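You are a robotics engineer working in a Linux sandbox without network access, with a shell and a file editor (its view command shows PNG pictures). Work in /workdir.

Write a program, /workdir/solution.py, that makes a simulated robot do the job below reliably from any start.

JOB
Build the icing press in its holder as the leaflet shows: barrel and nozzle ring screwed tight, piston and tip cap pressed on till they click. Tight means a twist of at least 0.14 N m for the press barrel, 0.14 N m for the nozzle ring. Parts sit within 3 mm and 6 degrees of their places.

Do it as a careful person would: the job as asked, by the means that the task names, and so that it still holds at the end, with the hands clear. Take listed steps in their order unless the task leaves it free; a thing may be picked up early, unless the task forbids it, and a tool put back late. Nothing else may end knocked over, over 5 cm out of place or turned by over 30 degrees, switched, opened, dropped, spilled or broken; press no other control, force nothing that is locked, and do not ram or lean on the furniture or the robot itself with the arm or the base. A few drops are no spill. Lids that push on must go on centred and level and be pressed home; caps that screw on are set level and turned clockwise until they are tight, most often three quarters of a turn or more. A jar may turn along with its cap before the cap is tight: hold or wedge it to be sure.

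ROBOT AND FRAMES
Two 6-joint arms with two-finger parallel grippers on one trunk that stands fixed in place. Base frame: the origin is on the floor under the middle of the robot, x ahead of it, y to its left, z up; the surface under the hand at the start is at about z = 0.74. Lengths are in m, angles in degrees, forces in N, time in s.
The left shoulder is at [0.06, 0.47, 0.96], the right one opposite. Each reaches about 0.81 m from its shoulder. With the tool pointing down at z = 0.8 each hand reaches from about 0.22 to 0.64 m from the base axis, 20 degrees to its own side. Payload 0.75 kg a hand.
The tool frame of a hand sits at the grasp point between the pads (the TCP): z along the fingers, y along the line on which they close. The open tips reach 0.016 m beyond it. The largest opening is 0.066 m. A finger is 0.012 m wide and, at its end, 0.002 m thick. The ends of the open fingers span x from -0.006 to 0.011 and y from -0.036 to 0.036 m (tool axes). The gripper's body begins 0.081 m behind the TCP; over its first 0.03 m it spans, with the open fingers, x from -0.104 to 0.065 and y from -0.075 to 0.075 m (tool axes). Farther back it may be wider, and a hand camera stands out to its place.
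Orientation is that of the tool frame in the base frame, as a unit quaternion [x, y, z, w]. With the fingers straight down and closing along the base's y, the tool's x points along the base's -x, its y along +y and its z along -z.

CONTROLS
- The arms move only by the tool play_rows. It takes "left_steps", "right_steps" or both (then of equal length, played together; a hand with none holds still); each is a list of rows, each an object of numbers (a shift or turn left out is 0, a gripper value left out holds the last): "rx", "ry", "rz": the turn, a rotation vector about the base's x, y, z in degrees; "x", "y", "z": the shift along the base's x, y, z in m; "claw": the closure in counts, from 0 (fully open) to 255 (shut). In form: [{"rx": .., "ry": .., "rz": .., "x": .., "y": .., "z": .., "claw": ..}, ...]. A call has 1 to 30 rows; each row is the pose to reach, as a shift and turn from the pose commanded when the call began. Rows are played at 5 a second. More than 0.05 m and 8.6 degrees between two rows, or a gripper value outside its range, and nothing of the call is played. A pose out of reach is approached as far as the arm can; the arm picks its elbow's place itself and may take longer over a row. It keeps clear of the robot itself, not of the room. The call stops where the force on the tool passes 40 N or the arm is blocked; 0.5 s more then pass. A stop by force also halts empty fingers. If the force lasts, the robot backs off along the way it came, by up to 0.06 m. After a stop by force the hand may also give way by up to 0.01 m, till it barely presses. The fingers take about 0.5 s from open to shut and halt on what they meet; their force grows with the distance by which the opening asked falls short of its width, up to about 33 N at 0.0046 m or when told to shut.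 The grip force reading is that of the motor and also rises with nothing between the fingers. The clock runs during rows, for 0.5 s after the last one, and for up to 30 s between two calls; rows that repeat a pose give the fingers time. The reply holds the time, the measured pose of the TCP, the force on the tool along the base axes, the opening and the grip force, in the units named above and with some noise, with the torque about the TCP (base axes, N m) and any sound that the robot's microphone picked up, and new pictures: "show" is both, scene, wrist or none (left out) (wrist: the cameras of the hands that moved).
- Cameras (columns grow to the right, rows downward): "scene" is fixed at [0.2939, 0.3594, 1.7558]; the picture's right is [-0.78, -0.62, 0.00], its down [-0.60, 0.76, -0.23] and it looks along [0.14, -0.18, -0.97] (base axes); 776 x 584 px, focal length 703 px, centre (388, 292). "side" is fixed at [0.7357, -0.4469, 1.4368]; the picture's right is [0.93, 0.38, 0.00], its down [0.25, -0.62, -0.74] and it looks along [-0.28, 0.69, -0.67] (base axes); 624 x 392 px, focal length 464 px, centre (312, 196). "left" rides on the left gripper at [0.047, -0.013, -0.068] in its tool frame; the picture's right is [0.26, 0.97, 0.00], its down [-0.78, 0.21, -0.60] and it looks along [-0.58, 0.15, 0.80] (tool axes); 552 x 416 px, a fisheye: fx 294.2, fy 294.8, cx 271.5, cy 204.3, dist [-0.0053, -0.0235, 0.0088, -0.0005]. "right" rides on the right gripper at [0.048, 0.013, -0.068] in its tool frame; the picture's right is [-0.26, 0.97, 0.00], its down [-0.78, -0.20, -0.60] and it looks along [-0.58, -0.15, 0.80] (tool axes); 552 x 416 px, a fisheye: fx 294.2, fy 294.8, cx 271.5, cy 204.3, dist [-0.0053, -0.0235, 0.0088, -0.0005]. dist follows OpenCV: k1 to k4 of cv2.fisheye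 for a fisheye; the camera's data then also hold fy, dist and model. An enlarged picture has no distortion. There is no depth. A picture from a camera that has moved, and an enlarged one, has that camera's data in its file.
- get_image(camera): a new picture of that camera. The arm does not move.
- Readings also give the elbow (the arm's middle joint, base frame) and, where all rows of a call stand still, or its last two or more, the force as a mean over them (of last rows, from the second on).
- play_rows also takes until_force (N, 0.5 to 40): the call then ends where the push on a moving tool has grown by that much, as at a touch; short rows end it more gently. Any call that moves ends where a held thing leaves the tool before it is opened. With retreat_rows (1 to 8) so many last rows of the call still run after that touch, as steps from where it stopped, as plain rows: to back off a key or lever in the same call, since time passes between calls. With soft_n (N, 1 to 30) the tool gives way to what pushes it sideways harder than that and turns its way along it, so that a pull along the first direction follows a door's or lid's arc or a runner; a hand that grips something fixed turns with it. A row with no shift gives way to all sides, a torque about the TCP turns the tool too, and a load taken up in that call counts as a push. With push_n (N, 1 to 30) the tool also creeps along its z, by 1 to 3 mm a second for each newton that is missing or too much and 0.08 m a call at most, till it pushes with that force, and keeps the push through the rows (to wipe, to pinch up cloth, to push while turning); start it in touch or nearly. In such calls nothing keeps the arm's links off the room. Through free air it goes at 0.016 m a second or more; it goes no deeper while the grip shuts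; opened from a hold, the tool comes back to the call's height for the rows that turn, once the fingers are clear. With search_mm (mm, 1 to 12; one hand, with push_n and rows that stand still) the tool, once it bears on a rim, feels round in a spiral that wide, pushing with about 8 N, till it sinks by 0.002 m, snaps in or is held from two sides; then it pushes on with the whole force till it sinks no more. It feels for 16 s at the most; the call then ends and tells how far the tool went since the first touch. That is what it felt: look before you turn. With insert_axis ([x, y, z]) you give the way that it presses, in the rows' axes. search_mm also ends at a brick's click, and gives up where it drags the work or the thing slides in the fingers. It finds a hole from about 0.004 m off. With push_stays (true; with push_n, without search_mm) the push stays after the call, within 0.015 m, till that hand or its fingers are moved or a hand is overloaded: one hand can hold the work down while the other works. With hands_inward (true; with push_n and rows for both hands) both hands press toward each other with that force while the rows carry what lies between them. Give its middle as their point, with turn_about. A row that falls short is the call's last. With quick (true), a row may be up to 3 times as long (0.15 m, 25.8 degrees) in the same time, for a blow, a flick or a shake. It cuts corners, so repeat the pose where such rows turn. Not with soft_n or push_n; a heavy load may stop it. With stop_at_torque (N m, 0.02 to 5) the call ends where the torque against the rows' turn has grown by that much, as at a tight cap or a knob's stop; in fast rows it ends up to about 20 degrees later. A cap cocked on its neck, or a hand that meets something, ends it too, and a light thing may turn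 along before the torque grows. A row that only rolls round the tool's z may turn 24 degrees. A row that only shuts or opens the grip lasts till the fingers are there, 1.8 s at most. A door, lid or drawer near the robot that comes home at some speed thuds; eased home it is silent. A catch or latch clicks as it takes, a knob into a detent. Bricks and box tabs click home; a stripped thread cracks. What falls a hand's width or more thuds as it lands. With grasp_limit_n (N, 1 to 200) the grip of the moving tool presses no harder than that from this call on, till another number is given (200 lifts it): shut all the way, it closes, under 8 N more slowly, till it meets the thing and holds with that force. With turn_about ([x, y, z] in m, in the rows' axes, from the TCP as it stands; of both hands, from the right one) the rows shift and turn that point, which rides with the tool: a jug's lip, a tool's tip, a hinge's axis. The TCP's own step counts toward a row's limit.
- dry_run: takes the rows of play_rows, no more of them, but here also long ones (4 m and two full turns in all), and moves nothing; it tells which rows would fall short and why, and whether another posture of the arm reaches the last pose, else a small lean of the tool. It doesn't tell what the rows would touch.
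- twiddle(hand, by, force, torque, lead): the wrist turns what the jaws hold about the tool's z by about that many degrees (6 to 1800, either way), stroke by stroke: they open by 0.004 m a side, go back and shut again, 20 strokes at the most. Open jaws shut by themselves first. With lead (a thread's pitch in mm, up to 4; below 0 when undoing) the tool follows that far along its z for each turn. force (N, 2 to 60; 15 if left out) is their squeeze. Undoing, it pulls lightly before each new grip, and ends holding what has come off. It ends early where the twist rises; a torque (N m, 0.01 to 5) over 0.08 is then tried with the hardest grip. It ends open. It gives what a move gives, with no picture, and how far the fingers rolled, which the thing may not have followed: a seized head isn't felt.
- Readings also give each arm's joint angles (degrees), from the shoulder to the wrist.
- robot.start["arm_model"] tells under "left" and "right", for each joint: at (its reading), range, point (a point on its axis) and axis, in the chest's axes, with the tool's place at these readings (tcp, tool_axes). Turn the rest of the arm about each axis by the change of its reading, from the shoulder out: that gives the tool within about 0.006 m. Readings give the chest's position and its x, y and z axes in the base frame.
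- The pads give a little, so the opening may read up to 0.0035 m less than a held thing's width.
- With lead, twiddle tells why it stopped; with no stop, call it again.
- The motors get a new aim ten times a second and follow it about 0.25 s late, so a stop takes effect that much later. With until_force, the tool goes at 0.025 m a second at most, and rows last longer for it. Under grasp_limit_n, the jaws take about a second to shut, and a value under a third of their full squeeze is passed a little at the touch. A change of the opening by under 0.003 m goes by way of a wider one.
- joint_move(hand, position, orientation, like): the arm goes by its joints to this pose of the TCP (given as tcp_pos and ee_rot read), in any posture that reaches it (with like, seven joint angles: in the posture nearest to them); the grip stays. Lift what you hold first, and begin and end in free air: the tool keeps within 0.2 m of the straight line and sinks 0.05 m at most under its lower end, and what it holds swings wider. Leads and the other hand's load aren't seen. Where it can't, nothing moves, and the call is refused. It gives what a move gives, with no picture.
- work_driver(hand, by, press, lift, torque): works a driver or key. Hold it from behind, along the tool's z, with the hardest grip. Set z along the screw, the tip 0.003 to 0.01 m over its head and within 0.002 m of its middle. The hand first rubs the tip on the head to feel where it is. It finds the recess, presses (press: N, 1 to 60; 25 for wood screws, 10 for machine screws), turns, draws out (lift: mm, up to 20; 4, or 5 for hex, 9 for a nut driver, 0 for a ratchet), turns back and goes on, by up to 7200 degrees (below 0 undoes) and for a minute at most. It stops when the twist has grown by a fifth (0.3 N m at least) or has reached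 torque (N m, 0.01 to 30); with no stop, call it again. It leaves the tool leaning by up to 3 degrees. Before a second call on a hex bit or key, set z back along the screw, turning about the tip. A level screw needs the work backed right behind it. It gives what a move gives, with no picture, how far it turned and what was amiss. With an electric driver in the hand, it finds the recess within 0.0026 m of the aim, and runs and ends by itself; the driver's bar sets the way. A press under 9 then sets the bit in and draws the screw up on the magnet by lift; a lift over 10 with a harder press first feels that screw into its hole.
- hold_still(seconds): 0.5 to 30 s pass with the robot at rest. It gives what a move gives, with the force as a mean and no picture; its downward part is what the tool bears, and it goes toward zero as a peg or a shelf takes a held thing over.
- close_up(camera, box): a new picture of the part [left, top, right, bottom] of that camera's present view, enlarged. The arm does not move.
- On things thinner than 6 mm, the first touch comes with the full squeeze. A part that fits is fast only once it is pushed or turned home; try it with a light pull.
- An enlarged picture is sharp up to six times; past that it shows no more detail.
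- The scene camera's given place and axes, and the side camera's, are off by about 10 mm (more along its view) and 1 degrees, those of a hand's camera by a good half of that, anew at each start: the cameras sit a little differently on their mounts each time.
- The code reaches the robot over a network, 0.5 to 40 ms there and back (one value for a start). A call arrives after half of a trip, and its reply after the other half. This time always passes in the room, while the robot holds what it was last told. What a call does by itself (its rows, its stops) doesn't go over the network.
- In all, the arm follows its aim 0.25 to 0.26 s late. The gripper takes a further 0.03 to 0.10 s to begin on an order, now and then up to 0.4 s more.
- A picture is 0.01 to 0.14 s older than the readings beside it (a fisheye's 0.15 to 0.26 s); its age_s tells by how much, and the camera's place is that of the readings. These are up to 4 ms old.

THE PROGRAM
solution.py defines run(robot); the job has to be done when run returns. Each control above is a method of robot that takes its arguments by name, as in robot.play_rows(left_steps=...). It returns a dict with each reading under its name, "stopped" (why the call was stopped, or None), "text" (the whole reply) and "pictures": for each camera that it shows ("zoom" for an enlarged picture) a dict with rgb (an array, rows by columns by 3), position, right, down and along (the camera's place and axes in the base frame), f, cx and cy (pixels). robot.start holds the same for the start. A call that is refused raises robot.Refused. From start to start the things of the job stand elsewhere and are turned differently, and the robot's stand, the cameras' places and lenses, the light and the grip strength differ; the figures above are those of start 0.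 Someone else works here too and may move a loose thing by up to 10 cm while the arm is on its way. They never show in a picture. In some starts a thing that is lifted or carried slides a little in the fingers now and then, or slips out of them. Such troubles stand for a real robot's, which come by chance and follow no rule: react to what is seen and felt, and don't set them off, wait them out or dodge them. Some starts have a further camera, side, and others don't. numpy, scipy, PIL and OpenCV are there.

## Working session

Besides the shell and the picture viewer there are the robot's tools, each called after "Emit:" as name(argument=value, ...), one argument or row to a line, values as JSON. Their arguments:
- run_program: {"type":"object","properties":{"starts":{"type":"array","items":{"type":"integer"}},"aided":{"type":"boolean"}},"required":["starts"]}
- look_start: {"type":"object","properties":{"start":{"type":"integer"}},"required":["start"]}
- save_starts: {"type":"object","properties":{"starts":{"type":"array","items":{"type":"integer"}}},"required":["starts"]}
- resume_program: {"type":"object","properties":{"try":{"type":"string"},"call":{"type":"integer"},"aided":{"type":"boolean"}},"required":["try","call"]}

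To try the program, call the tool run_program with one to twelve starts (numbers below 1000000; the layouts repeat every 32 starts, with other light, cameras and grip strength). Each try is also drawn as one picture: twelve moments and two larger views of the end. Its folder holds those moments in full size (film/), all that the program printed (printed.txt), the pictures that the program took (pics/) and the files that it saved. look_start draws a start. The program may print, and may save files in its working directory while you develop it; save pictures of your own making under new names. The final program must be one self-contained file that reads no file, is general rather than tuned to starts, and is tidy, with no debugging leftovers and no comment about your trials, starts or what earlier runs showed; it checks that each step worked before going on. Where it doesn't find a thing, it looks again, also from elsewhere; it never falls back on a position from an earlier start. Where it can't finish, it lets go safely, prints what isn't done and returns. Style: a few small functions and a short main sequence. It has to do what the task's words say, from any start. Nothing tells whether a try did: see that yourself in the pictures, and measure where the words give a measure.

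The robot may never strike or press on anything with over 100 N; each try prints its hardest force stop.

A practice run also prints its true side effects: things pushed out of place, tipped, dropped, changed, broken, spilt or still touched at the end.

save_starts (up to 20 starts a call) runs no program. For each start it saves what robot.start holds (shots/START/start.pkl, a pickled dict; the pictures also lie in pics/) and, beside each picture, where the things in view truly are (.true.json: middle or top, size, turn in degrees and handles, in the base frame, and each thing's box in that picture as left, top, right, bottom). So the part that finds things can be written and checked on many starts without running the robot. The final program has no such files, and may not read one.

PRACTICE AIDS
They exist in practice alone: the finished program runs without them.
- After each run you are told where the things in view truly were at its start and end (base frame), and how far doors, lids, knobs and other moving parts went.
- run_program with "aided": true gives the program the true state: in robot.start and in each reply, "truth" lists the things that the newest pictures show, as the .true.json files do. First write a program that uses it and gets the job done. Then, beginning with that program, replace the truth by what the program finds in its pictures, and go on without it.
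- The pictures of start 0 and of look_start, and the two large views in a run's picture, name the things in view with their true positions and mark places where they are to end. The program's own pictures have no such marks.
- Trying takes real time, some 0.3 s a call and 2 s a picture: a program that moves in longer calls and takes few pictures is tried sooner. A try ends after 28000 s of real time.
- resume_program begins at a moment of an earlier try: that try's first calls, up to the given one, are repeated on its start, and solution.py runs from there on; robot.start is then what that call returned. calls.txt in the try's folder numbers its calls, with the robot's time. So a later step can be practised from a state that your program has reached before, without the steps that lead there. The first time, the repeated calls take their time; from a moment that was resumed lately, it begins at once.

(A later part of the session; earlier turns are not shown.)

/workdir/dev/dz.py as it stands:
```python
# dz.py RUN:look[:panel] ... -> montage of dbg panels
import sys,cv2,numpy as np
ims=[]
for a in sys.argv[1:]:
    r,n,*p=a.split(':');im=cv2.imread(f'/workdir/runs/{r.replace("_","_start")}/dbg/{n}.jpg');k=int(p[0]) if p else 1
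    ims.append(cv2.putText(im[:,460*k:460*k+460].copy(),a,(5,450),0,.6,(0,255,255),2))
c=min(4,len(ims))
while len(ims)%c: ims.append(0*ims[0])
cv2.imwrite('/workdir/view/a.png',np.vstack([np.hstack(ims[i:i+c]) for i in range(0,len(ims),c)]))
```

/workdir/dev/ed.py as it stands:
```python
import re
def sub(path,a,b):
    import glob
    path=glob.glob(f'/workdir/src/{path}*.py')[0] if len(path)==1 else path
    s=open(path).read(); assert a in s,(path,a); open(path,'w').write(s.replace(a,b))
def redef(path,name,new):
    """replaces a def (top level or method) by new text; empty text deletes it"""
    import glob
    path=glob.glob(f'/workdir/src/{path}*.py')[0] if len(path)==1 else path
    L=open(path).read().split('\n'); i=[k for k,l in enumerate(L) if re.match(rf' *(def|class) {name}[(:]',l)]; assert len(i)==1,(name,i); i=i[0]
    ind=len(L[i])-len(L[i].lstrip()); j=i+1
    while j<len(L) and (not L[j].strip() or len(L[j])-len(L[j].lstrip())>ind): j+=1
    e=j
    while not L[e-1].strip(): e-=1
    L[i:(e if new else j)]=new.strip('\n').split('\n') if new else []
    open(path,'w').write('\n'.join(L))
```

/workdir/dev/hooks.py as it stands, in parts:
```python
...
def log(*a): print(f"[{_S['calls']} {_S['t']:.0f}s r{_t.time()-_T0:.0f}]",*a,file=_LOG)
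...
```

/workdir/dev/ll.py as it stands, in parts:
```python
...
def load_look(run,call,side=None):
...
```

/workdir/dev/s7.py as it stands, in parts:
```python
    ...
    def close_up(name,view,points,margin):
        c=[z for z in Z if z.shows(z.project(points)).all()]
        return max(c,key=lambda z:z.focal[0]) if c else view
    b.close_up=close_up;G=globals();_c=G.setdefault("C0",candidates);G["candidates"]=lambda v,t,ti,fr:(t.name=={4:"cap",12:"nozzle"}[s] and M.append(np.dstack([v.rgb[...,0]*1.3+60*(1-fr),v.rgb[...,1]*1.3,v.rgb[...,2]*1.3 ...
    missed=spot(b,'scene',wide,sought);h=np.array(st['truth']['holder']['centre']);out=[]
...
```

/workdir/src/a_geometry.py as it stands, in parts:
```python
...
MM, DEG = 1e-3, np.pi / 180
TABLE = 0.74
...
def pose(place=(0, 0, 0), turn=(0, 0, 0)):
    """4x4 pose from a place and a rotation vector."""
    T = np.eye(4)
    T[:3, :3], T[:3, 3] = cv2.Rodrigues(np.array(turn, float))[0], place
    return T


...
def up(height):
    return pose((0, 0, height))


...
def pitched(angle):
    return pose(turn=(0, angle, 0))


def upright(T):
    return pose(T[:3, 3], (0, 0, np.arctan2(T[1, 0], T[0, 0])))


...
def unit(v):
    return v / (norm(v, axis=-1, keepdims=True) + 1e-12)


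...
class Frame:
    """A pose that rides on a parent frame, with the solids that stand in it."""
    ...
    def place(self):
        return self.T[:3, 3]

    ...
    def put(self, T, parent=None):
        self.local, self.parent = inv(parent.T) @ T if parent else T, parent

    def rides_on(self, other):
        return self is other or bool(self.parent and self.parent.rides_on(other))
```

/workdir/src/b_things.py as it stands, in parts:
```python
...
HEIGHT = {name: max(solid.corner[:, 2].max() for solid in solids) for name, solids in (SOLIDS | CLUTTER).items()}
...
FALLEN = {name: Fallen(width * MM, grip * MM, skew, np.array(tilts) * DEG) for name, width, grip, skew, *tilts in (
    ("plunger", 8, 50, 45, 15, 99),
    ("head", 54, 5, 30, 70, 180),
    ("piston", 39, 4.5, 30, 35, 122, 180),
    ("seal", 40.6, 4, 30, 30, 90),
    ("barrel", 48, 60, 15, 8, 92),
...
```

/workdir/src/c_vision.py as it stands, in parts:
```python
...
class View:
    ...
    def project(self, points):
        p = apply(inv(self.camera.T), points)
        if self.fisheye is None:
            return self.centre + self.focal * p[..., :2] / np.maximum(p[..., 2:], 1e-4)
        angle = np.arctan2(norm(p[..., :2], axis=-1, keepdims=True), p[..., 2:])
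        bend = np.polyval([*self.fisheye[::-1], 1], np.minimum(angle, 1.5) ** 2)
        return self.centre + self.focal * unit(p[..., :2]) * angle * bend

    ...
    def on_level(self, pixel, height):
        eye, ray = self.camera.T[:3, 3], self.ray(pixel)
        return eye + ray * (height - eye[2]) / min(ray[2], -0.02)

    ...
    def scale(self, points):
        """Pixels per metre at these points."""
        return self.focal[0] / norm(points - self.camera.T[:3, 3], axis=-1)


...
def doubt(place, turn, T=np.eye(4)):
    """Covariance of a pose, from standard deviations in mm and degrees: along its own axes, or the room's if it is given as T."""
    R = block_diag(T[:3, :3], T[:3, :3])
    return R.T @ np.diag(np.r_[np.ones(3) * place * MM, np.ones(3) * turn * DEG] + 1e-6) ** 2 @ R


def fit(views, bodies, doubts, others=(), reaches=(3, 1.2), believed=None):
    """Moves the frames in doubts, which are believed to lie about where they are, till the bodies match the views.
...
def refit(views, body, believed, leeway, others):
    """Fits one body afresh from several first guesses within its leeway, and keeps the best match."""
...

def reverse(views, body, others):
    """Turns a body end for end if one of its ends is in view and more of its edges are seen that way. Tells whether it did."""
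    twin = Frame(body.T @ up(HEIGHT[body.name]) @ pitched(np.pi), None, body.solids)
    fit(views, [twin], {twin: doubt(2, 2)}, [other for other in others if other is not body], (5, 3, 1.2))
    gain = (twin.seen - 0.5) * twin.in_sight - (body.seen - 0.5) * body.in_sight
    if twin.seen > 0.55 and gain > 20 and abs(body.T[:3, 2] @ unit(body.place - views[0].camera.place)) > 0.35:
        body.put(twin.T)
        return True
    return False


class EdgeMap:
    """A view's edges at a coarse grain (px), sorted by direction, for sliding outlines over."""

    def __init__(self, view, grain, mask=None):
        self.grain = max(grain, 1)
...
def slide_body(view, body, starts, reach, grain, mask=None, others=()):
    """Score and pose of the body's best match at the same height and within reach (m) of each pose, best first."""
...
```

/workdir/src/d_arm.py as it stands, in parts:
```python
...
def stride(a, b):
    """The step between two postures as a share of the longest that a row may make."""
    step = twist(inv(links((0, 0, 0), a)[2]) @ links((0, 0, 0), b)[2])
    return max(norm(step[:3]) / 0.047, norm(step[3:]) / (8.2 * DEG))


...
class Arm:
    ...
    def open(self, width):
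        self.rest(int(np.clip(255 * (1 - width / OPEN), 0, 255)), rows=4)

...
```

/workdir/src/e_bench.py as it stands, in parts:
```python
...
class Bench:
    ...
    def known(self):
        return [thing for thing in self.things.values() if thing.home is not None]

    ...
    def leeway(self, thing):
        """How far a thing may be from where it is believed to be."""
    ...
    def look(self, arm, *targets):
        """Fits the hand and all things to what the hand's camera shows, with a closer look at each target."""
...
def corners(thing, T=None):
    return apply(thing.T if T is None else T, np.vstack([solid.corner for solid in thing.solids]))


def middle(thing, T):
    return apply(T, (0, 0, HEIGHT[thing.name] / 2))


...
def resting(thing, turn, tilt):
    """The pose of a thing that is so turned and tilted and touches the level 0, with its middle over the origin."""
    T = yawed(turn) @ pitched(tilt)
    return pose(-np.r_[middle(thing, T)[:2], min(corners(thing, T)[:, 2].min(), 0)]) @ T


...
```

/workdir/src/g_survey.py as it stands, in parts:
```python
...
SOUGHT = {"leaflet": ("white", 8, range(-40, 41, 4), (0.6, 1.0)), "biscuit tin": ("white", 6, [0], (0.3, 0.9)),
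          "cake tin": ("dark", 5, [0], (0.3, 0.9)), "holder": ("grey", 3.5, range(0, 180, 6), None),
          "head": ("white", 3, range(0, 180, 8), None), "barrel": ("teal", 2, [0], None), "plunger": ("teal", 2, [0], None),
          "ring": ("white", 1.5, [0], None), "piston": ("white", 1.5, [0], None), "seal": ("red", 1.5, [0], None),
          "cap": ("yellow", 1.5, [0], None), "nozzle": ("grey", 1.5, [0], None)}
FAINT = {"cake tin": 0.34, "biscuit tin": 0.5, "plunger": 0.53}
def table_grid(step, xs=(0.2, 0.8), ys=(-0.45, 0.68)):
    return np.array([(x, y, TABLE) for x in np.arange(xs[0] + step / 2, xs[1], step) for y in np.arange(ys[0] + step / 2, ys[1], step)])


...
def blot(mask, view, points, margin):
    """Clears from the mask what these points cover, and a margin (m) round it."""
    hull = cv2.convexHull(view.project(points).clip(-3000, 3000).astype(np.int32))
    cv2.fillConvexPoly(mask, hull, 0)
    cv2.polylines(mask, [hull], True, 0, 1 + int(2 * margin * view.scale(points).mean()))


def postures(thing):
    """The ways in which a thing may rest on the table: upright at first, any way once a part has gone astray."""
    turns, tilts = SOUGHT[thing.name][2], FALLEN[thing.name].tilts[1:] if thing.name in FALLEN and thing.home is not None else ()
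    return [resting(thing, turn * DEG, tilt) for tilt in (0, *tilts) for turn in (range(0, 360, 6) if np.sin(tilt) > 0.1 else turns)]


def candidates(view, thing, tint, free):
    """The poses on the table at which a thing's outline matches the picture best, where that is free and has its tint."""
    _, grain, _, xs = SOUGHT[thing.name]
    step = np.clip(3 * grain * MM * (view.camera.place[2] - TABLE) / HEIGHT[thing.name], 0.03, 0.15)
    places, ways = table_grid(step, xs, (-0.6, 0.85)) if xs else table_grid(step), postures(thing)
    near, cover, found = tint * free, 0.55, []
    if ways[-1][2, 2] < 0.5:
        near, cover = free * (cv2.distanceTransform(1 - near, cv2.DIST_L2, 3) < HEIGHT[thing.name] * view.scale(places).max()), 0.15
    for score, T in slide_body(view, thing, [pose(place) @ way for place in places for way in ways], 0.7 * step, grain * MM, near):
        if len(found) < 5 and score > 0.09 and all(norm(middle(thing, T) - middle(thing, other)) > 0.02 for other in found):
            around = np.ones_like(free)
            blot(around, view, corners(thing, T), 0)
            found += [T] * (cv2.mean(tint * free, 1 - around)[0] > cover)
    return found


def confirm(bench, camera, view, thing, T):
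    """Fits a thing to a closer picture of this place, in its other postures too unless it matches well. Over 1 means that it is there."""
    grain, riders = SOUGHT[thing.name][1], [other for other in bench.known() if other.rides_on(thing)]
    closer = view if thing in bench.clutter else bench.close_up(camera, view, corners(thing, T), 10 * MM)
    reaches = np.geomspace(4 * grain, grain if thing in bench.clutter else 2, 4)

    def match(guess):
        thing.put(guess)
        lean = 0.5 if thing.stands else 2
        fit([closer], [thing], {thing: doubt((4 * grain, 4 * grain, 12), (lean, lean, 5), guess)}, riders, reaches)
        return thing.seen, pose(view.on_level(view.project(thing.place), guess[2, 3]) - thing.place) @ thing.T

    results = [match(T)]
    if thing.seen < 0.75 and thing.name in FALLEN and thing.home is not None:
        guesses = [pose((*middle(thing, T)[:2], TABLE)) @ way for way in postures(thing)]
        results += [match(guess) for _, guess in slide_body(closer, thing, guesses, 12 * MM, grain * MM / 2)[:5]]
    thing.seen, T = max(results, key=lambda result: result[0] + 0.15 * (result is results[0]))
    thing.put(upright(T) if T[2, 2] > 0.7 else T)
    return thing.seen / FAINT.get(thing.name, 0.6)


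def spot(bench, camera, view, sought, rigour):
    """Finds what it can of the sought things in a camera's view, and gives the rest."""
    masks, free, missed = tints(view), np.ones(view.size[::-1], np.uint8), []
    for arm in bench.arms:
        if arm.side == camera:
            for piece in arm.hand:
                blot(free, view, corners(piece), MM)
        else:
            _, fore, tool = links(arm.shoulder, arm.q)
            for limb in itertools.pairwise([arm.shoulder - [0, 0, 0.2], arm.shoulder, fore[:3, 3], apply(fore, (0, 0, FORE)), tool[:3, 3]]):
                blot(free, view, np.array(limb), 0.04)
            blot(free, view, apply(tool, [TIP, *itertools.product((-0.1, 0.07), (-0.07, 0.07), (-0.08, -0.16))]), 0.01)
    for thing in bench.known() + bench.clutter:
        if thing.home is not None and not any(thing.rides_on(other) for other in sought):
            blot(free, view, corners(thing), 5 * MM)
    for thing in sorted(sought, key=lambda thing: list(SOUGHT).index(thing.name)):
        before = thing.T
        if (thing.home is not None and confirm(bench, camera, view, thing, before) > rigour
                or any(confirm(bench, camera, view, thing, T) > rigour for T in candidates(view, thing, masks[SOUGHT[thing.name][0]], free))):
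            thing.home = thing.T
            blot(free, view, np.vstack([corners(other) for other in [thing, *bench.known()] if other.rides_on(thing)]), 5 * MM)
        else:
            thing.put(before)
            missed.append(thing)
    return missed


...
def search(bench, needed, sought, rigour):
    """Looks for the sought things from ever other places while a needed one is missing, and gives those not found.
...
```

```bash
cd /workdir; python - <<'E'
import sys;sys.path.insert(0,'dev')
from ed import *
redef('c','reverse','''
def reverse(views, body, others):
    """Turns a body end for end if one of its ends is in view and more of its edges are seen that way. Tells whether it did."""
    twin = Frame(body.T @ up(HEIGHT[body.name]) @ pitched(np.pi), None, body.solids)
    others, results = [other for other in others if other is not body], []
    for _, twin.local in [(0, twin.T)] + slide_body(views[-1], twin, [twin.T], 15 * MM, MM, None, others):
        fit(views, [twin], {twin: doubt(2, 2)}, others, (5, 3, 1.2))
        gain = (twin.seen - 0.5) * twin.in_sight - (body.seen - 0.5) * body.in_sight
        if twin.seen > 0.55 and gain > (0 if twin.stands else 20):
            results.append((gain, twin.T))
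    if results and abs(body.T[:3, 2] @ unit(body.place - views[0].camera.place)) > 0.35:
        body.put(max(results, key=lambda result: result[0])[1])
        return True
    return False
''')
E
cat > dev/t3.py <<'E'
# does reverse() keep a right belief and mend a wrong one?
import os;os.environ['OMP_NUM_THREADS']=os.environ['OPENBLAS_NUM_THREADS']='1'
from ll import *
import re,collections,multiprocessing as mp
cv2.setNumThreads(1)
C=[]
for d in sorted(glob.glob(f'/workdir/runs/{sys.argv[1]}_*')):
    for l in open(d+'/log.txt'):
        m=re.search(r'\[(\d+) .*?look(\d+) . w\S+ (head|piston|ring|cap) (\S+)/\d+ \[(.*?)\]( t\d+)? TRUE.*? z(\S+) tilt(\d+)',l)
        if m and abs(int(m[7]))<3 and float(m[4])>.3: C.append((os.path.basename(d),int(m[1]),m[3],int(m[8]),m[2]))
def one(c):
    b,a,V=load_look(c[0],c[1]);t=b.things[c[2]];O=b.known()+a.hand;r=[];T0=t.T;b.done=[]
    for T in (T0,T0@up(HEIGHT[t.name])@pitched(np.pi)):
        t.local=T;t.local=up(TABLE-corners(t)[:,2].min())@T;B=t.local;L=b.leeway(t)
        fit(V,[t],{t:L},O,(5,3,1.2))
        if t.seen<.85: refit(V,t,B,L,O);fit(V,[t],{t:L},O,(1.2,),{t:B})
        r.append((T[2,2]*np.cos(c[3]*DEG),t.seen,reverse(V,t,O)))
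    r.sort();return c,r
S=collections.defaultdict(list)
for c,r in mp.Pool(2).map(one,C): S[c[2],c[3]].append((r,f"{c[0][:3]}_{c[0][-2:]}:{c[4]}"))
for k,v in sorted(S.items()): print(k,len(v),f'seen right {np.median([x[0][1][1] for x in v]):.2f} wrong {np.median([x[0][0][1] for x in v]):.2f}','FALSE FLIP',[(x[1],round(x[0][1][1],2)) for x in v if x[0][1][2]],'NOT MENDED',[(x[1],float(round(x[0][0][1],2))) for x in v if not x[0][0][2]])
E
time python dev/t3.py '03[13]'
```

```text
('cap', 0) 43 seen right 0.94 wrong 0.50 FALSE FLIP [] NOT MENDED []
('cap', 1) 1 seen right 0.00 wrong 0.00 FALSE FLIP [] NOT MENDED [('031_47:85', 0.0)]
('cap', 90) 4 seen right 0.76 wrong 0.87 FALSE FLIP [] NOT MENDED [('033_54:34', 0.77), ('033_54:35', 0.83), ('033_54:36', 0.92), ('033_54:37', 0.92)]
('cap', 180) 9 seen right 0.87 wrong 0.91 FALSE FLIP [] NOT MENDED []
('head', 0) 44 seen right 0.85 wrong 0.41 FALSE FLIP [('033_59:17', np.float64(0.4)), ('033_59:19', np.float64(0.45)), ('033_59:28', np.float64(0.55)), ('033_59:29', np.float64(0.49))] NOT MENDED [('033_59:17', 0.44)]
('head', 180) 11 seen right 0.95 wrong 0.32 FALSE FLIP [] NOT MENDED []
('piston', 0) 41 seen right 0.71 wrong 0.38 FALSE FLIP [] NOT MENDED []
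('ring', 0) 36 seen right 0.83 wrong 0.41 FALSE FLIP [] NOT MENDED []
('ring', 13) 14 seen right 0.43 wrong 0.41 FALSE FLIP [] NOT MENDED []
real	2m52.681s
user	5m20.811s
sys	0m1.292s
```

```bash
cd /workdir; W=230 ./lg 033_start59 150 70 | grep -v confirm | head -50; python dev/dz.py 033_59:17 033_59:19 033_59:28 033_59:29
```

```text
[163] L13 r w66.1 head 0.20/191 [-101.7 -310.2 57.7 -52.4 10.9] t69 T [-48 -327] z0 tilt0 hea0.2
[166] L14 r w66.1 head 0.25/268 [-101.9 -279.8 58.6 -52.3 10] t68 T [-48 -327] z0 tilt0 hea0.2
[166] SETBACK the head is not where it should be
[185] calib left [-0.5 -0.1 0.9 1.7 1.2 1.5] [0.1 0] [10.5 7.2 3.3 -0.2 0.1 0] [-0.1 0.1 0.1]
[185] calib right [0.3 -0.3 0.4 -0.4 1 0.4] [-0.1 0.1] [6.1 11 -3.2 -0.1 -0 0] [-0.2 0.3 0]
[185] TURN head right 179->70 w[47.1 0.2] q[63.8 45.4 109.3 -86.5 42 143.8] w[-62 -0] q[28.2 59 77.4 48.9 87.5 35.5] [318.1 -144.7]
[191] L15 r w66.1 head 0.48/297 [-54.2 -328.5 18.7 -4 -1.2] t176 T [-48 -327] z0 tilt0 hea0.5
[194] L16 r w66.1 head 0.69/281 [-56.1 -332.3 16.4 -0.9 -0.2] t179 T [-48 -327] z0 tilt0 
[199] L17 r w66.1 head 0.64/272 [-55.3 -332.9 15.3 -1.2 -0.1] t179 T [-48 -327] z0 tilt0 
[216] REPLY {'stopped': 'stopped in row 2 (right hand): the force on the tool passed its limit at 40 N (the readings are from after the stop); the commanded pose is now the measured one', 'stops so far': '1, the hardest at 40 N', 
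[216] SETBACK the right arm stopped: stopped in row 2 (right hand): the force on the tool passed its limit at 40 N (the readings are from after the stop); the commanded pose is now the measured one
[217] REPLY {'stops so far': '1, the hardest at 40 N'}
[218] REPLY {'stops so far': '1, the hardest at 40 N'}
[219] REPLY {'stops so far': '1, the hardest at 40 N'}
[220] REPLY {'stops so far': '1, the hardest at 40 N'}
[221] REPLY {'stops so far': '1, the hardest at 40 N'}
[222] REPLY {'stops so far': '1, the hardest at 40 N'}
[223] REPLY {'stops so far': '1, the hardest at 40 N'}
[224] REPLY {'stops so far': '1, the hardest at 40 N'}
[225] REPLY {'stops so far': '1, the hardest at 40 N'}
[235] calib left [-0.5 -0.1 0.9 1.7 1.2 1.5] [0.1 0] [10.5 7.2 3.3 -0.2 0.1 0] [-0.1 0.1 0.1]
[235] calib right [0.1 -0.3 0.4 0 0.3 0.1] [0.2 -0] [4.8 8.2 8.3 0.2 -0.4 -0.1] [-0.2 0.4 0]
[235] TURN head right 178->70 w[46.5 1.2] q[63.8 48.4 107.4 -87.1 42.7 144.4] w[-62 -0] q[28.5 60.8 76.1 48.6 87.6 35.4] [318.1 -144.7]
[236] REPLY {'stops so far': '1, the hardest at 40 N'}
[237] REPLY {'stops so far': '1, the hardest at 40 N'}
[238] REPLY {'stops so far': '1, the hardest at 40 N'}
[239] REPLY {'stops so far': '1, the hardest at 40 N'}
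[241] L18 r w65.7 head 0.69/294 [-52.8 -331.5 14.4 -0.7 0.1] t179 T [-47 -327] z0 tilt0 
[242] REPLY {'stops so far': '1, the hardest at 40 N'}
[243] REPLY {'stops so far': '1, the hardest at 40 N'}
[244] REPLY {'stops so far': '1, the hardest at 40 N'}
[245] REPLY {'stops so far': '1, the hardest at 40 N'}
[246] REPLY {'stops so far': '1, the hardest at 40 N'}
[247] REPLY {'stops so far': '1, the hardest at 40 N'}
[249] L19 r w65.7 head 0.66/271 [-52.4 -332.6 13.9 -1.1 0.3] t179 T [-47 -327] z0 tilt0 
[250] REPLY {'stops so far': '1, the hardest at 40 N'}
[251] REPLY {'stops so far': '1, the hardest at 40 N'}
[252] REPLY {'stops so far': '1, the hardest at 40 N'}
[253] REPLY {'stops so far': '1, the hardest at 40 N'}
[254] REPLY {'stops so far': '1, the hardest at 40 N'}
[255] REPLY {'stops so far': '1, the hardest at 40 N'}
[256] REPLY {'stops so far': '1, the hardest at 40 N'}
[257] REPLY {'stops so far': '1, the hardest at 40 N'}
[258] REPLY {'stops so far': '1, the hardest at 40 N'}
[259] REPLY {'stops so far': '1, the hardest at 40 N'}
[260] REPLY {'stops so far': '1, the hardest at 40 N'}
[261] REPLY {'stops so far': '1, the hardest at 40 N'}
[262] REPLY {'stops so far': '1, the hardest at 40 N'}
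[263] REPLY {'stops so far': '1, the hardest at 40 N'}
[264] REPLY {'stops so far': '1, the hardest at 40 N'}
```

View /workdir/view/a.png

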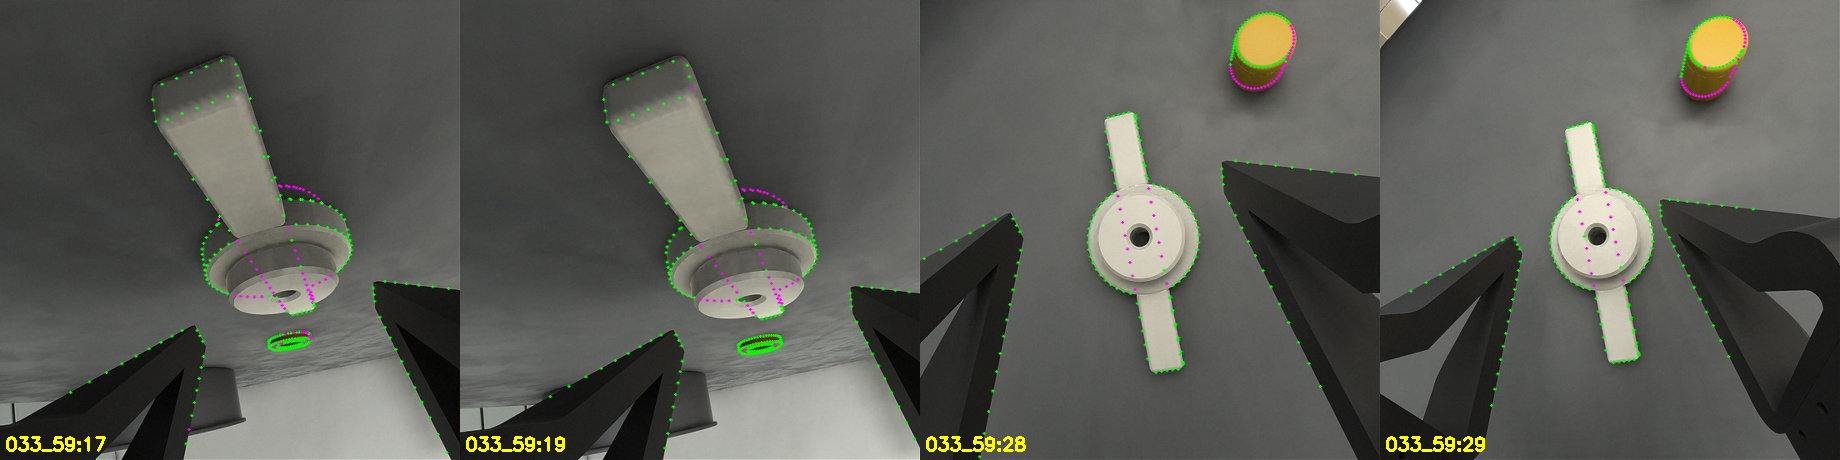

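```bash
cd /workdir; python - <<'E'
import sys;sys.path.insert(0,'dev')
from ed import *
redef('c','reverse','''
def reverse(views, body, others):
    """Turns a body end for end if one of its ends is in view and more of its edges are seen that way. Tells whether it did."""
    if abs(body.T[:3, 2] @ unit(body.place - views[0].camera.place)) < 0.35:
        return False
    for height in (2 * FALLEN[body.name].grip, HEIGHT[body.name]):
        twin = Frame(body.T @ up(height) @ pitched(np.pi), None, body.solids)
        fit(views, [twin], {twin: doubt(2, 2)}, [other for other in others if other is not body], (5, 3, 1.2))
        gain = (twin.seen - 0.5) * twin.in_sight - (body.seen - 0.5) * body.in_sight
        if twin.seen > 0.55 and gain > (0 if twin.stands else 20):
            body.put(twin.T)
            return True
    return False
''')
sub('dev/t3.py',"""    for T in (T0,T0@up(HEIGHT[t.name])@pitched(np.pi)):""","""    wrong=T0[2,2]*np.cos(c[3]*DEG)<-.5
    for T in (T0,T0@up(HEIGHT[t.name])@pitched(np.pi)):
        if wrong and T is not T0: r.append((1,1,False));continue""")
E
time python dev/t3.py '03[13]'
```

```text
('cap', 0) 43 seen right 0.94 wrong 0.50 FALSE FLIP [] NOT MENDED []
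('cap', 1) 1 seen right 0.00 wrong 0.00 FALSE FLIP [] NOT MENDED [('031_47:85', 0.0)]
('cap', 90) 4 seen right 0.76 wrong 0.87 FALSE FLIP [] NOT MENDED [('033_54:34', 0.77), ('033_54:35', 0.83), ('033_54:36', 0.92), ('033_54:37', 0.92)]
('cap', 180) 9 seen right 0.91 wrong 0.91 FALSE FLIP [] NOT MENDED []
('head', 0) 44 seen right 0.88 wrong 0.41 FALSE FLIP [] NOT MENDED []
('head', 180) 11 seen right 0.95 wrong 0.32 FALSE FLIP [] NOT MENDED []
('piston', 0) 41 seen right 0.77 wrong 0.38 FALSE FLIP [] NOT MENDED []
('ring', 0) 36 seen right 0.83 wrong 0.41 FALSE FLIP [] NOT MENDED []
('ring', 13) 14 seen right 0.43 wrong 0.41 FALSE FLIP [] NOT MENDED []
real	2m12.562s
user	4m13.690s
sys	0m1.125s
```

```bash
cd /workdir; time python dev/s6.py; time python dev/rp.py 031 12
```

```text
4 | 16s | plunger 0.96 e4 0/0 | head 0.88 e3 0/0 | piston 0.87 e2 0/0 | seal 0.92 e1 0/180 | barrel 0.94 e4 0/0 | nozzle 0.95 e3 0/0 | ring 0.95 e3 0/0 | cap 0.61 e557 90/180
6 | 31s | plunger 0.65 e0 100/99 | head 0.93 e5 180/0 | piston 0.81 e2 0/0 | seal 0.94 e1 0/0 | barrel 0.88 e0 0/0 | nozzle 0.92 e1 0/0 | ring 0.78 e1 179/180 | cap 0.92 e1 0/0
7 | 75s | plunger 0.62 e2 101/99 | head 0.91 e2 0/0 | piston 0.78 e2 0/0 | seal 0.93 e2 0/0 | barrel 0.78 e1 83/81 | nozzle 0.83 e0 0/0 | ring 0.89 e2 0/0 | cap 0.92 e4 0/180
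11 | 62s | plunger 0.73 e3 100/99 | head 0.89 e5 0/0 | piston 0.84 e5 179/180 | seal 0.94 e4 0/0 | barrel 0.94 e2 0/0 | nozzle 0.91 e4 0/0 | ring 0.89 e4 0/0 | cap 0.92 e2 0/0
12 | 43s | plunger 0.71 e12 100/99 | head 0.90 e6 0/0 | piston 0.76 e6 177/0 | seal 0.94 e7 0/0 | barrel 0.93 e9 0/0 | nozzle 0.68 e580 99/0 | ring 0.90 e6 0/0 | cap 0.92 e9 0/180
15 | 70s | plunger 0.57 e3 99/99 | head 0.92 e2 0/0 | piston 0.75 e1 0/0 | seal 0.95 e2 0/0 | barrel 0.88 e2 92/92 | nozzle 0.95 e2 0/0 | ring 0.88 e1 0/0 | cap 0.92 e1 0/0
(1250, 750)
table 20 seen 0.75/0.87 err [2.65, 0.0, 0.0, 0.96]
hand 30 seen 0.81/0.87 err [1.44, 0.38, 0.67, 1.12]
seat 12 seen 0.53/0.83 err [0.84, 0.3, 0.7, 1.81]
4; 36:26 piston seat 0.44 [0.9 0.  0.2]; 43:36 barrel table 0.14 [46.8  0.   0. ]; 43:72 cap hand 0.90 [1.7 0.5 5.4]; 50:29 piston seat 0.51 [1.  0.  0.3]
real	4m58.951s
user	4m55.920s
sys	0m3.205s

real	0m44.989s
user	1m21.140s
sys	0m0.931s
```

View /workdir/view/a.png

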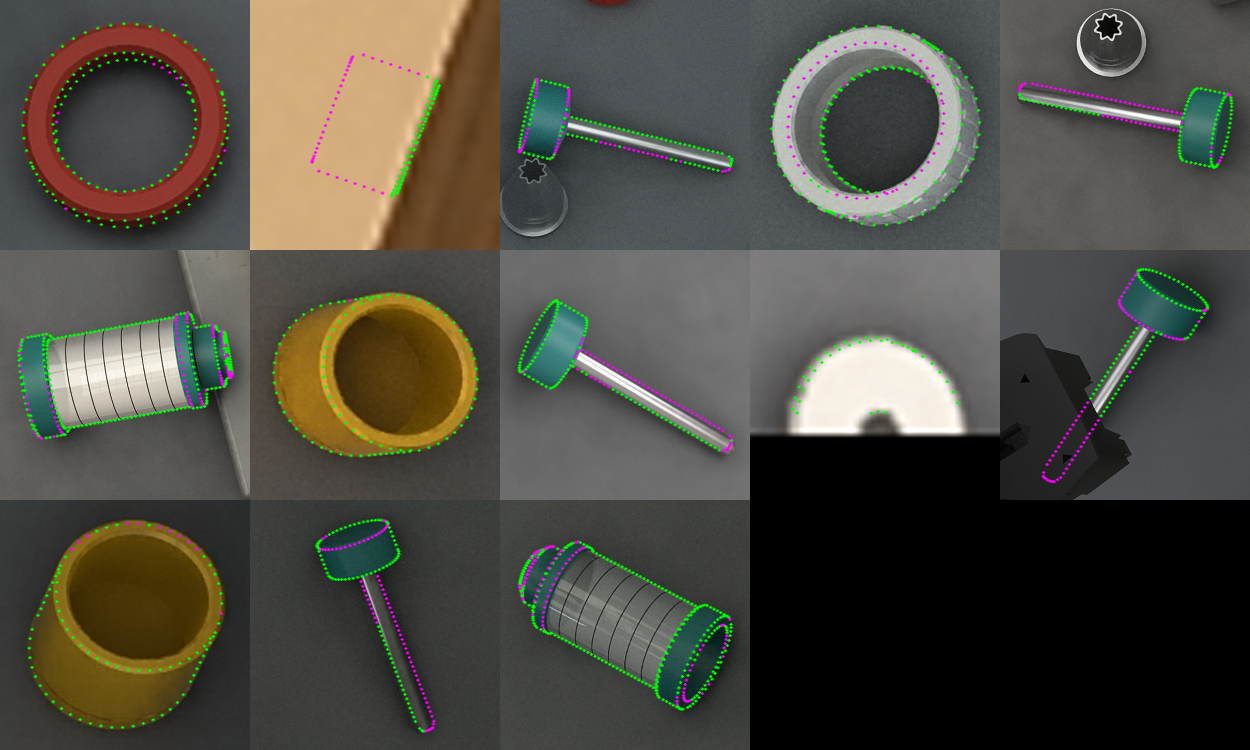

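```bash
cd /workdir; sed -i "s/draw(d\['parts'\]\[th.name\]\[0\],/draw(mkview(d['parts'][th.name][0],cam),/" dev/s7.py; time python dev/s7.py 4 6 12
```

```text
4 18s 
  cap 0.61 e557 90/180 at [0.406, 0.14, 0.75] 0.00/88@0(46,9) 0.02/108@90(45,8) 0.03/108@90(45,9) 0.01/106@90(44,9) 0.02/107@90(44,9) 0.07/112@90(44,8) 0.45/120@90(33,67)w 0.59/108@90(32,68)w 0.45/120@90(33,67)w 0.61/112@90(32,68)w 0.44/116@90(32,67)w 0.18/136@90(30,67)w
6 39s 
  head 0.93 e5 180/0 at [0.357, -0.133, 0.75] 0.23/195@0(36,-12) 0.93/115@180(35,-13) 0.93/115@180(35,-13) 0.88/195@0(35,-14) 0.52/115@180(35,-13) 0.93/115@180(35,-13)
12 43s 
  piston 0.76 e6 177/0 at [0.256, 0.314, 0.75] 0.31/177@0(25,30) 0.76/91@177(25,31) 0.75/177@0(25,31) 0.40/112@124(25,31) 0.47/115@121(25,31) 0.50/115@121(25,31)
  nozzle 0.68 e580 99/0 at [0.659, 0.088, 0.76] 0.09/163@0(63,10) 0.15/174@106(64,9) 0.23/184@104(64,9) 0.19/144@105(64,8) 0.17/142@105(64,9) 0.15/173@105(64,9) 0.52/184@96(79,-4)w 0.46/184@106(77,-3)w 0.45/183@107(77,-3)w 0.53/165@105(78,-3)w 0.52/184@105(78,-3)w 0.47/172@105(80,-2)w 0.17/185@104(77,46)w 0.35/184@104(77,42)w 0.22/142@104(79,46)w 0.35/184@104(77,42)w 0.36/184@103(77,42)w 0.34/184@104(77,42)w 0.30/183@104(71,-49)w 0.34/177@99(72,-50)w 0.37/183@105(71,-49)w 0.33/182@104(71,-48)w 0.33/182@104(71,-48)w 0.42/183@103(71,-48)w 0.58/
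  cap 0.92 e9 0/180 at [0.574, -0.176, 0.75] 0.01/87@0(62,-15) 0.01/102@90(63,-14) 0.01/136@90(63,-14) 0.01/102@90(63,-17) 0.01/102@90(63,-14) 0.01/136@90(63,-14) 0.92/87@0(57,-19)
(1500, 300)
real	1m3.665s
user	1m38.411s
sys	0m2.451s
```

```bash
cd /workdir; python - <<'E'
import sys;sys.path.insert(0,'dev')
from ed import *
redef('g','postures','''
def postures(thing):
    """Lists of the ways in which a thing may rest on the table: upright, and fallen over if it is a part that has gone astray."""
    groups = [[0], FALLEN[thing.name].tilts[1:]] if thing.name in FALLEN and thing.home is not None else [[0]]
    return [[resting(thing, turn * DEG, tilt) for tilt in tilts for turn in (range(0, 360, 6) if np.sin(tilt) > 0.1 else SOUGHT[thing.name][2])]
            for tilts in groups]


def strayed(thing, T):
    """How far this pose is from where the thing last rested."""
    return 0 if thing.home is None else norm(middle(thing, T) - middle(thing, thing.home))
''')
redef('g','candidates','''
def candidates(view, thing, tint, free):
    """Where a thing was, then the poses at which its outline matches the picture best, where that is free and has its tint."""
    _, grain, _, xs = SOUGHT[thing.name]
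    step = np.clip(3 * grain * MM * (view.camera.place[2] - TABLE) / HEIGHT[thing.name], 0.03, 0.15)
    places, near, cover = table_grid(step, xs, (-0.6, 0.85)) if xs else table_grid(step), tint * free, 0.55
    if thing.home is not None:
        yield thing.T
    for ways in postures(thing):
        matches, found = slide_body(view, thing, [pose(place) @ way for place in places for way in ways], 0.7 * step, grain * MM, near), []
        for score, T in sorted(matches, key=lambda match: -match[0] / (0.4 + strayed(thing, match[1]))):
            if len(found) < 5 and score > 0.09 and all(norm(middle(thing, T) - other) > 0.02 for other in found):
                around = np.ones_like(free)
                blot(around, view, corners(thing, T), 0)
                if cv2.mean(tint * free, 1 - around)[0] > cover:
                    found.append(middle(thing, T))
                    yield T
        near, cover = free * (cv2.distanceTransform(1 - near, cv2.DIST_L2, 3) < HEIGHT[thing.name] * view.scale(places).max()), 0.15
''')
redef('g','confirm','''
def confirm(bench, camera, view, thing, T):
    """Fits a thing to a closer picture of this place, in its other postures too unless it matches well. Over 1 means that it is there."""
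    grain, riders = SOUGHT[thing.name][1], [other for other in bench.known() if other.rides_on(thing)]
    closer = view if thing in bench.clutter else bench.close_up(camera, view, corners(thing, T), 10 * MM)
    reaches = np.geomspace(4 * grain, grain if thing in bench.clutter else 2, 4)

    def match(guess):
        thing.put(guess)
        lean = 0.5 if thing.stands else 2
        fit([closer], [thing], {thing: doubt((4 * grain, 4 * grain, 12), (lean, lean, 5), guess)}, riders, reaches)
        return thing.seen, thing.in_sight, pose(view.on_level(view.project(thing.place), guess[2, 3]) - thing.place) @ thing.T

    results, ways = [match(T)], postures(thing)
    if thing.seen < 0.75 and len(ways) > 1:
        guesses = [pose((*middle(thing, T)[:2], TABLE)) @ way for way in ways[0] + ways[1]]
        results += [match(guess) for _, guess in slide_body(closer, thing, guesses, 12 * MM, grain * MM / 2)[:5]]
    thing.seen, thing.in_sight, T = max(results, key=lambda result: (result[0] - 0.4 + 0.15 * (result is results[0])) * result[1])
    thing.put(upright(T) if T[2, 2] > 0.7 else T)
    return thing.seen / FAINT.get(thing.name, 0.6) - 0.4 * strayed(thing, T)
''')
sub('g','''        before = thing.T
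        if (thing.home is not None and confirm(bench, camera, view, thing, before) > rigour
                or any(confirm(bench, camera, view, thing, T) > rigour for T in candidates(view, thing, masks[SOUGHT[thing.name][0]], free))):
            thing.home = thing.T
            blot(free, view, np.vstack([corners(other) for other in [thing, *bench.known()] if other.rides_on(thing)]), 5 * MM)
        else:
            thing.put(before)
            missed.append(thing)
''','''        results = [(rigour, thing.T)]
        for T in candidates(view, thing, masks[SOUGHT[thing.name][0]], free):
            results.append((confirm(bench, camera, view, thing, T), thing.T))
            if results[-1][0] > (rigour if strayed(thing, thing.T) < 0.02 else 1.25):
                break
        match, thing.local = max(results, key=lambda result: result[0])
        if match > rigour:
            thing.home = thing.T
            blot(free, view, np.vstack([corners(other) for other in [thing, *bench.known()] if other.rides_on(thing)]), 5 * MM)
        else:
            missed.append(thing)
''')
E
time python dev/s7.py
```

```text
4 3s 
  cap 0.89 e3 0/180 at [0.406, 0.14, 0.75] 0.00/88@0(46,9) 0.02/108@90(45,8) 0.03/108@90(45,9) 0.01/106@90(44,9) 0.02/107@90(44,9) 0.07/112@90(44,8) 0.89/87@0(42,13)
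6 24s 
7 74s 
  barrel MISS0.22 e66 0/81 at [0.366, 0.174, 0.774] 0.15/323@1(30,17) 0.35/238@96(25,22) 0.25/295@91(27,22) 0.28/366@94(27,20) 0.34/262@95(25,20) 0.25/334@92(25,18) 0.57/349@93(40,12) 0.56/345@93(40,12) 0.65/345@87(31,17) 0.69/344@85(31,17) 0.56/349@93(40,12) 0.57/365@92(40,12) 0.25/349@94(23,21)w 0.24/349@94(23,21)w 0.25/349@94(23,21)w 0.24/349@94(23,22)w 0.34/390@89(32,17)w 0.33/390@89(32,17)w 0.24/349@92(30,19) 0.49/387@94(39,13) 0.44/349@88(30,18) 0.49/385@95(39,13) 0.44/349@88(30,18) 0.47/346@91(30,18) 0.22/348@93(26,9) 0.27/349@92(26,8) 0.2
  cap 0.92 e4 0/180 at [0.604, -0.305, 0.75] 0.05/87@0(60,-25)w 0.02/104@90(60,-26)w 0.03/135@90(60,-26)w 0.00/106@90(60,-24)w 0.01/108@90(61,-24)w 0.03/108@90(61,-24)w 0.92/88@0(60,-33)
11 26s 
12 36s 
  cap 0.92 e9 0/180 at [0.574, -0.176, 0.75] 0.01/87@0(62,-15) 0.01/102@90(63,-14) 0.01/136@90(63,-14) 0.01/102@90(63,-17) 0.01/102@90(63,-14) 0.01/136@90(63,-14) 0.92/87@0(57,-19)
15 69s 
(1500, 300)
real	2m28.176s
user	3m46.978s
sys	0m3.363s
```

```bash
cd /workdir; python - <<'E'
import sys;sys.path.insert(0,'dev')
from ed import *
sub('g','''    thing.seen, thing.in_sight, T = max(results, key=lambda result: (result[0] - 0.4 + 0.15 * (result is results[0])) * result[1])
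    thing.put(upright(T) if T[2, 2] > 0.7 else T)
    return thing.seen / FAINT.get(thing.name, 0.6) - 0.4 * strayed(thing, T)''','''    favoured = results[0] if strayed(thing, T) < 0.02 else None
    thing.seen, thing.in_sight, T = max(results, key=lambda result: (result[0] - 0.4 + 0.15 * (result is favoured)) * result[1])
    thing.put(upright(T) if T[2, 2] > 0.7 else T)
    return max(result[0] for result in results) / FAINT.get(thing.name, 0.6) - 0.4 * strayed(thing, T)''')
E
time python dev/s7.py 7 15; ./mk; cp solution.py dev/sol_034.py
```

```text
7 77s 
  cap 0.92 e4 0/180 at [0.604, -0.305, 0.75] 0.05/87@0(60,-25)w 0.02/104@90(60,-26)w 0.03/135@90(60,-26)w 0.00/106@90(60,-24)w 0.01/108@90(61,-24)w 0.03/108@90(61,-24)w 0.92/88@0(60,-33)
15 73s 
(1500, 300)
real	1m18.812s
user	2m24.802s
sys	0m1.592s
```

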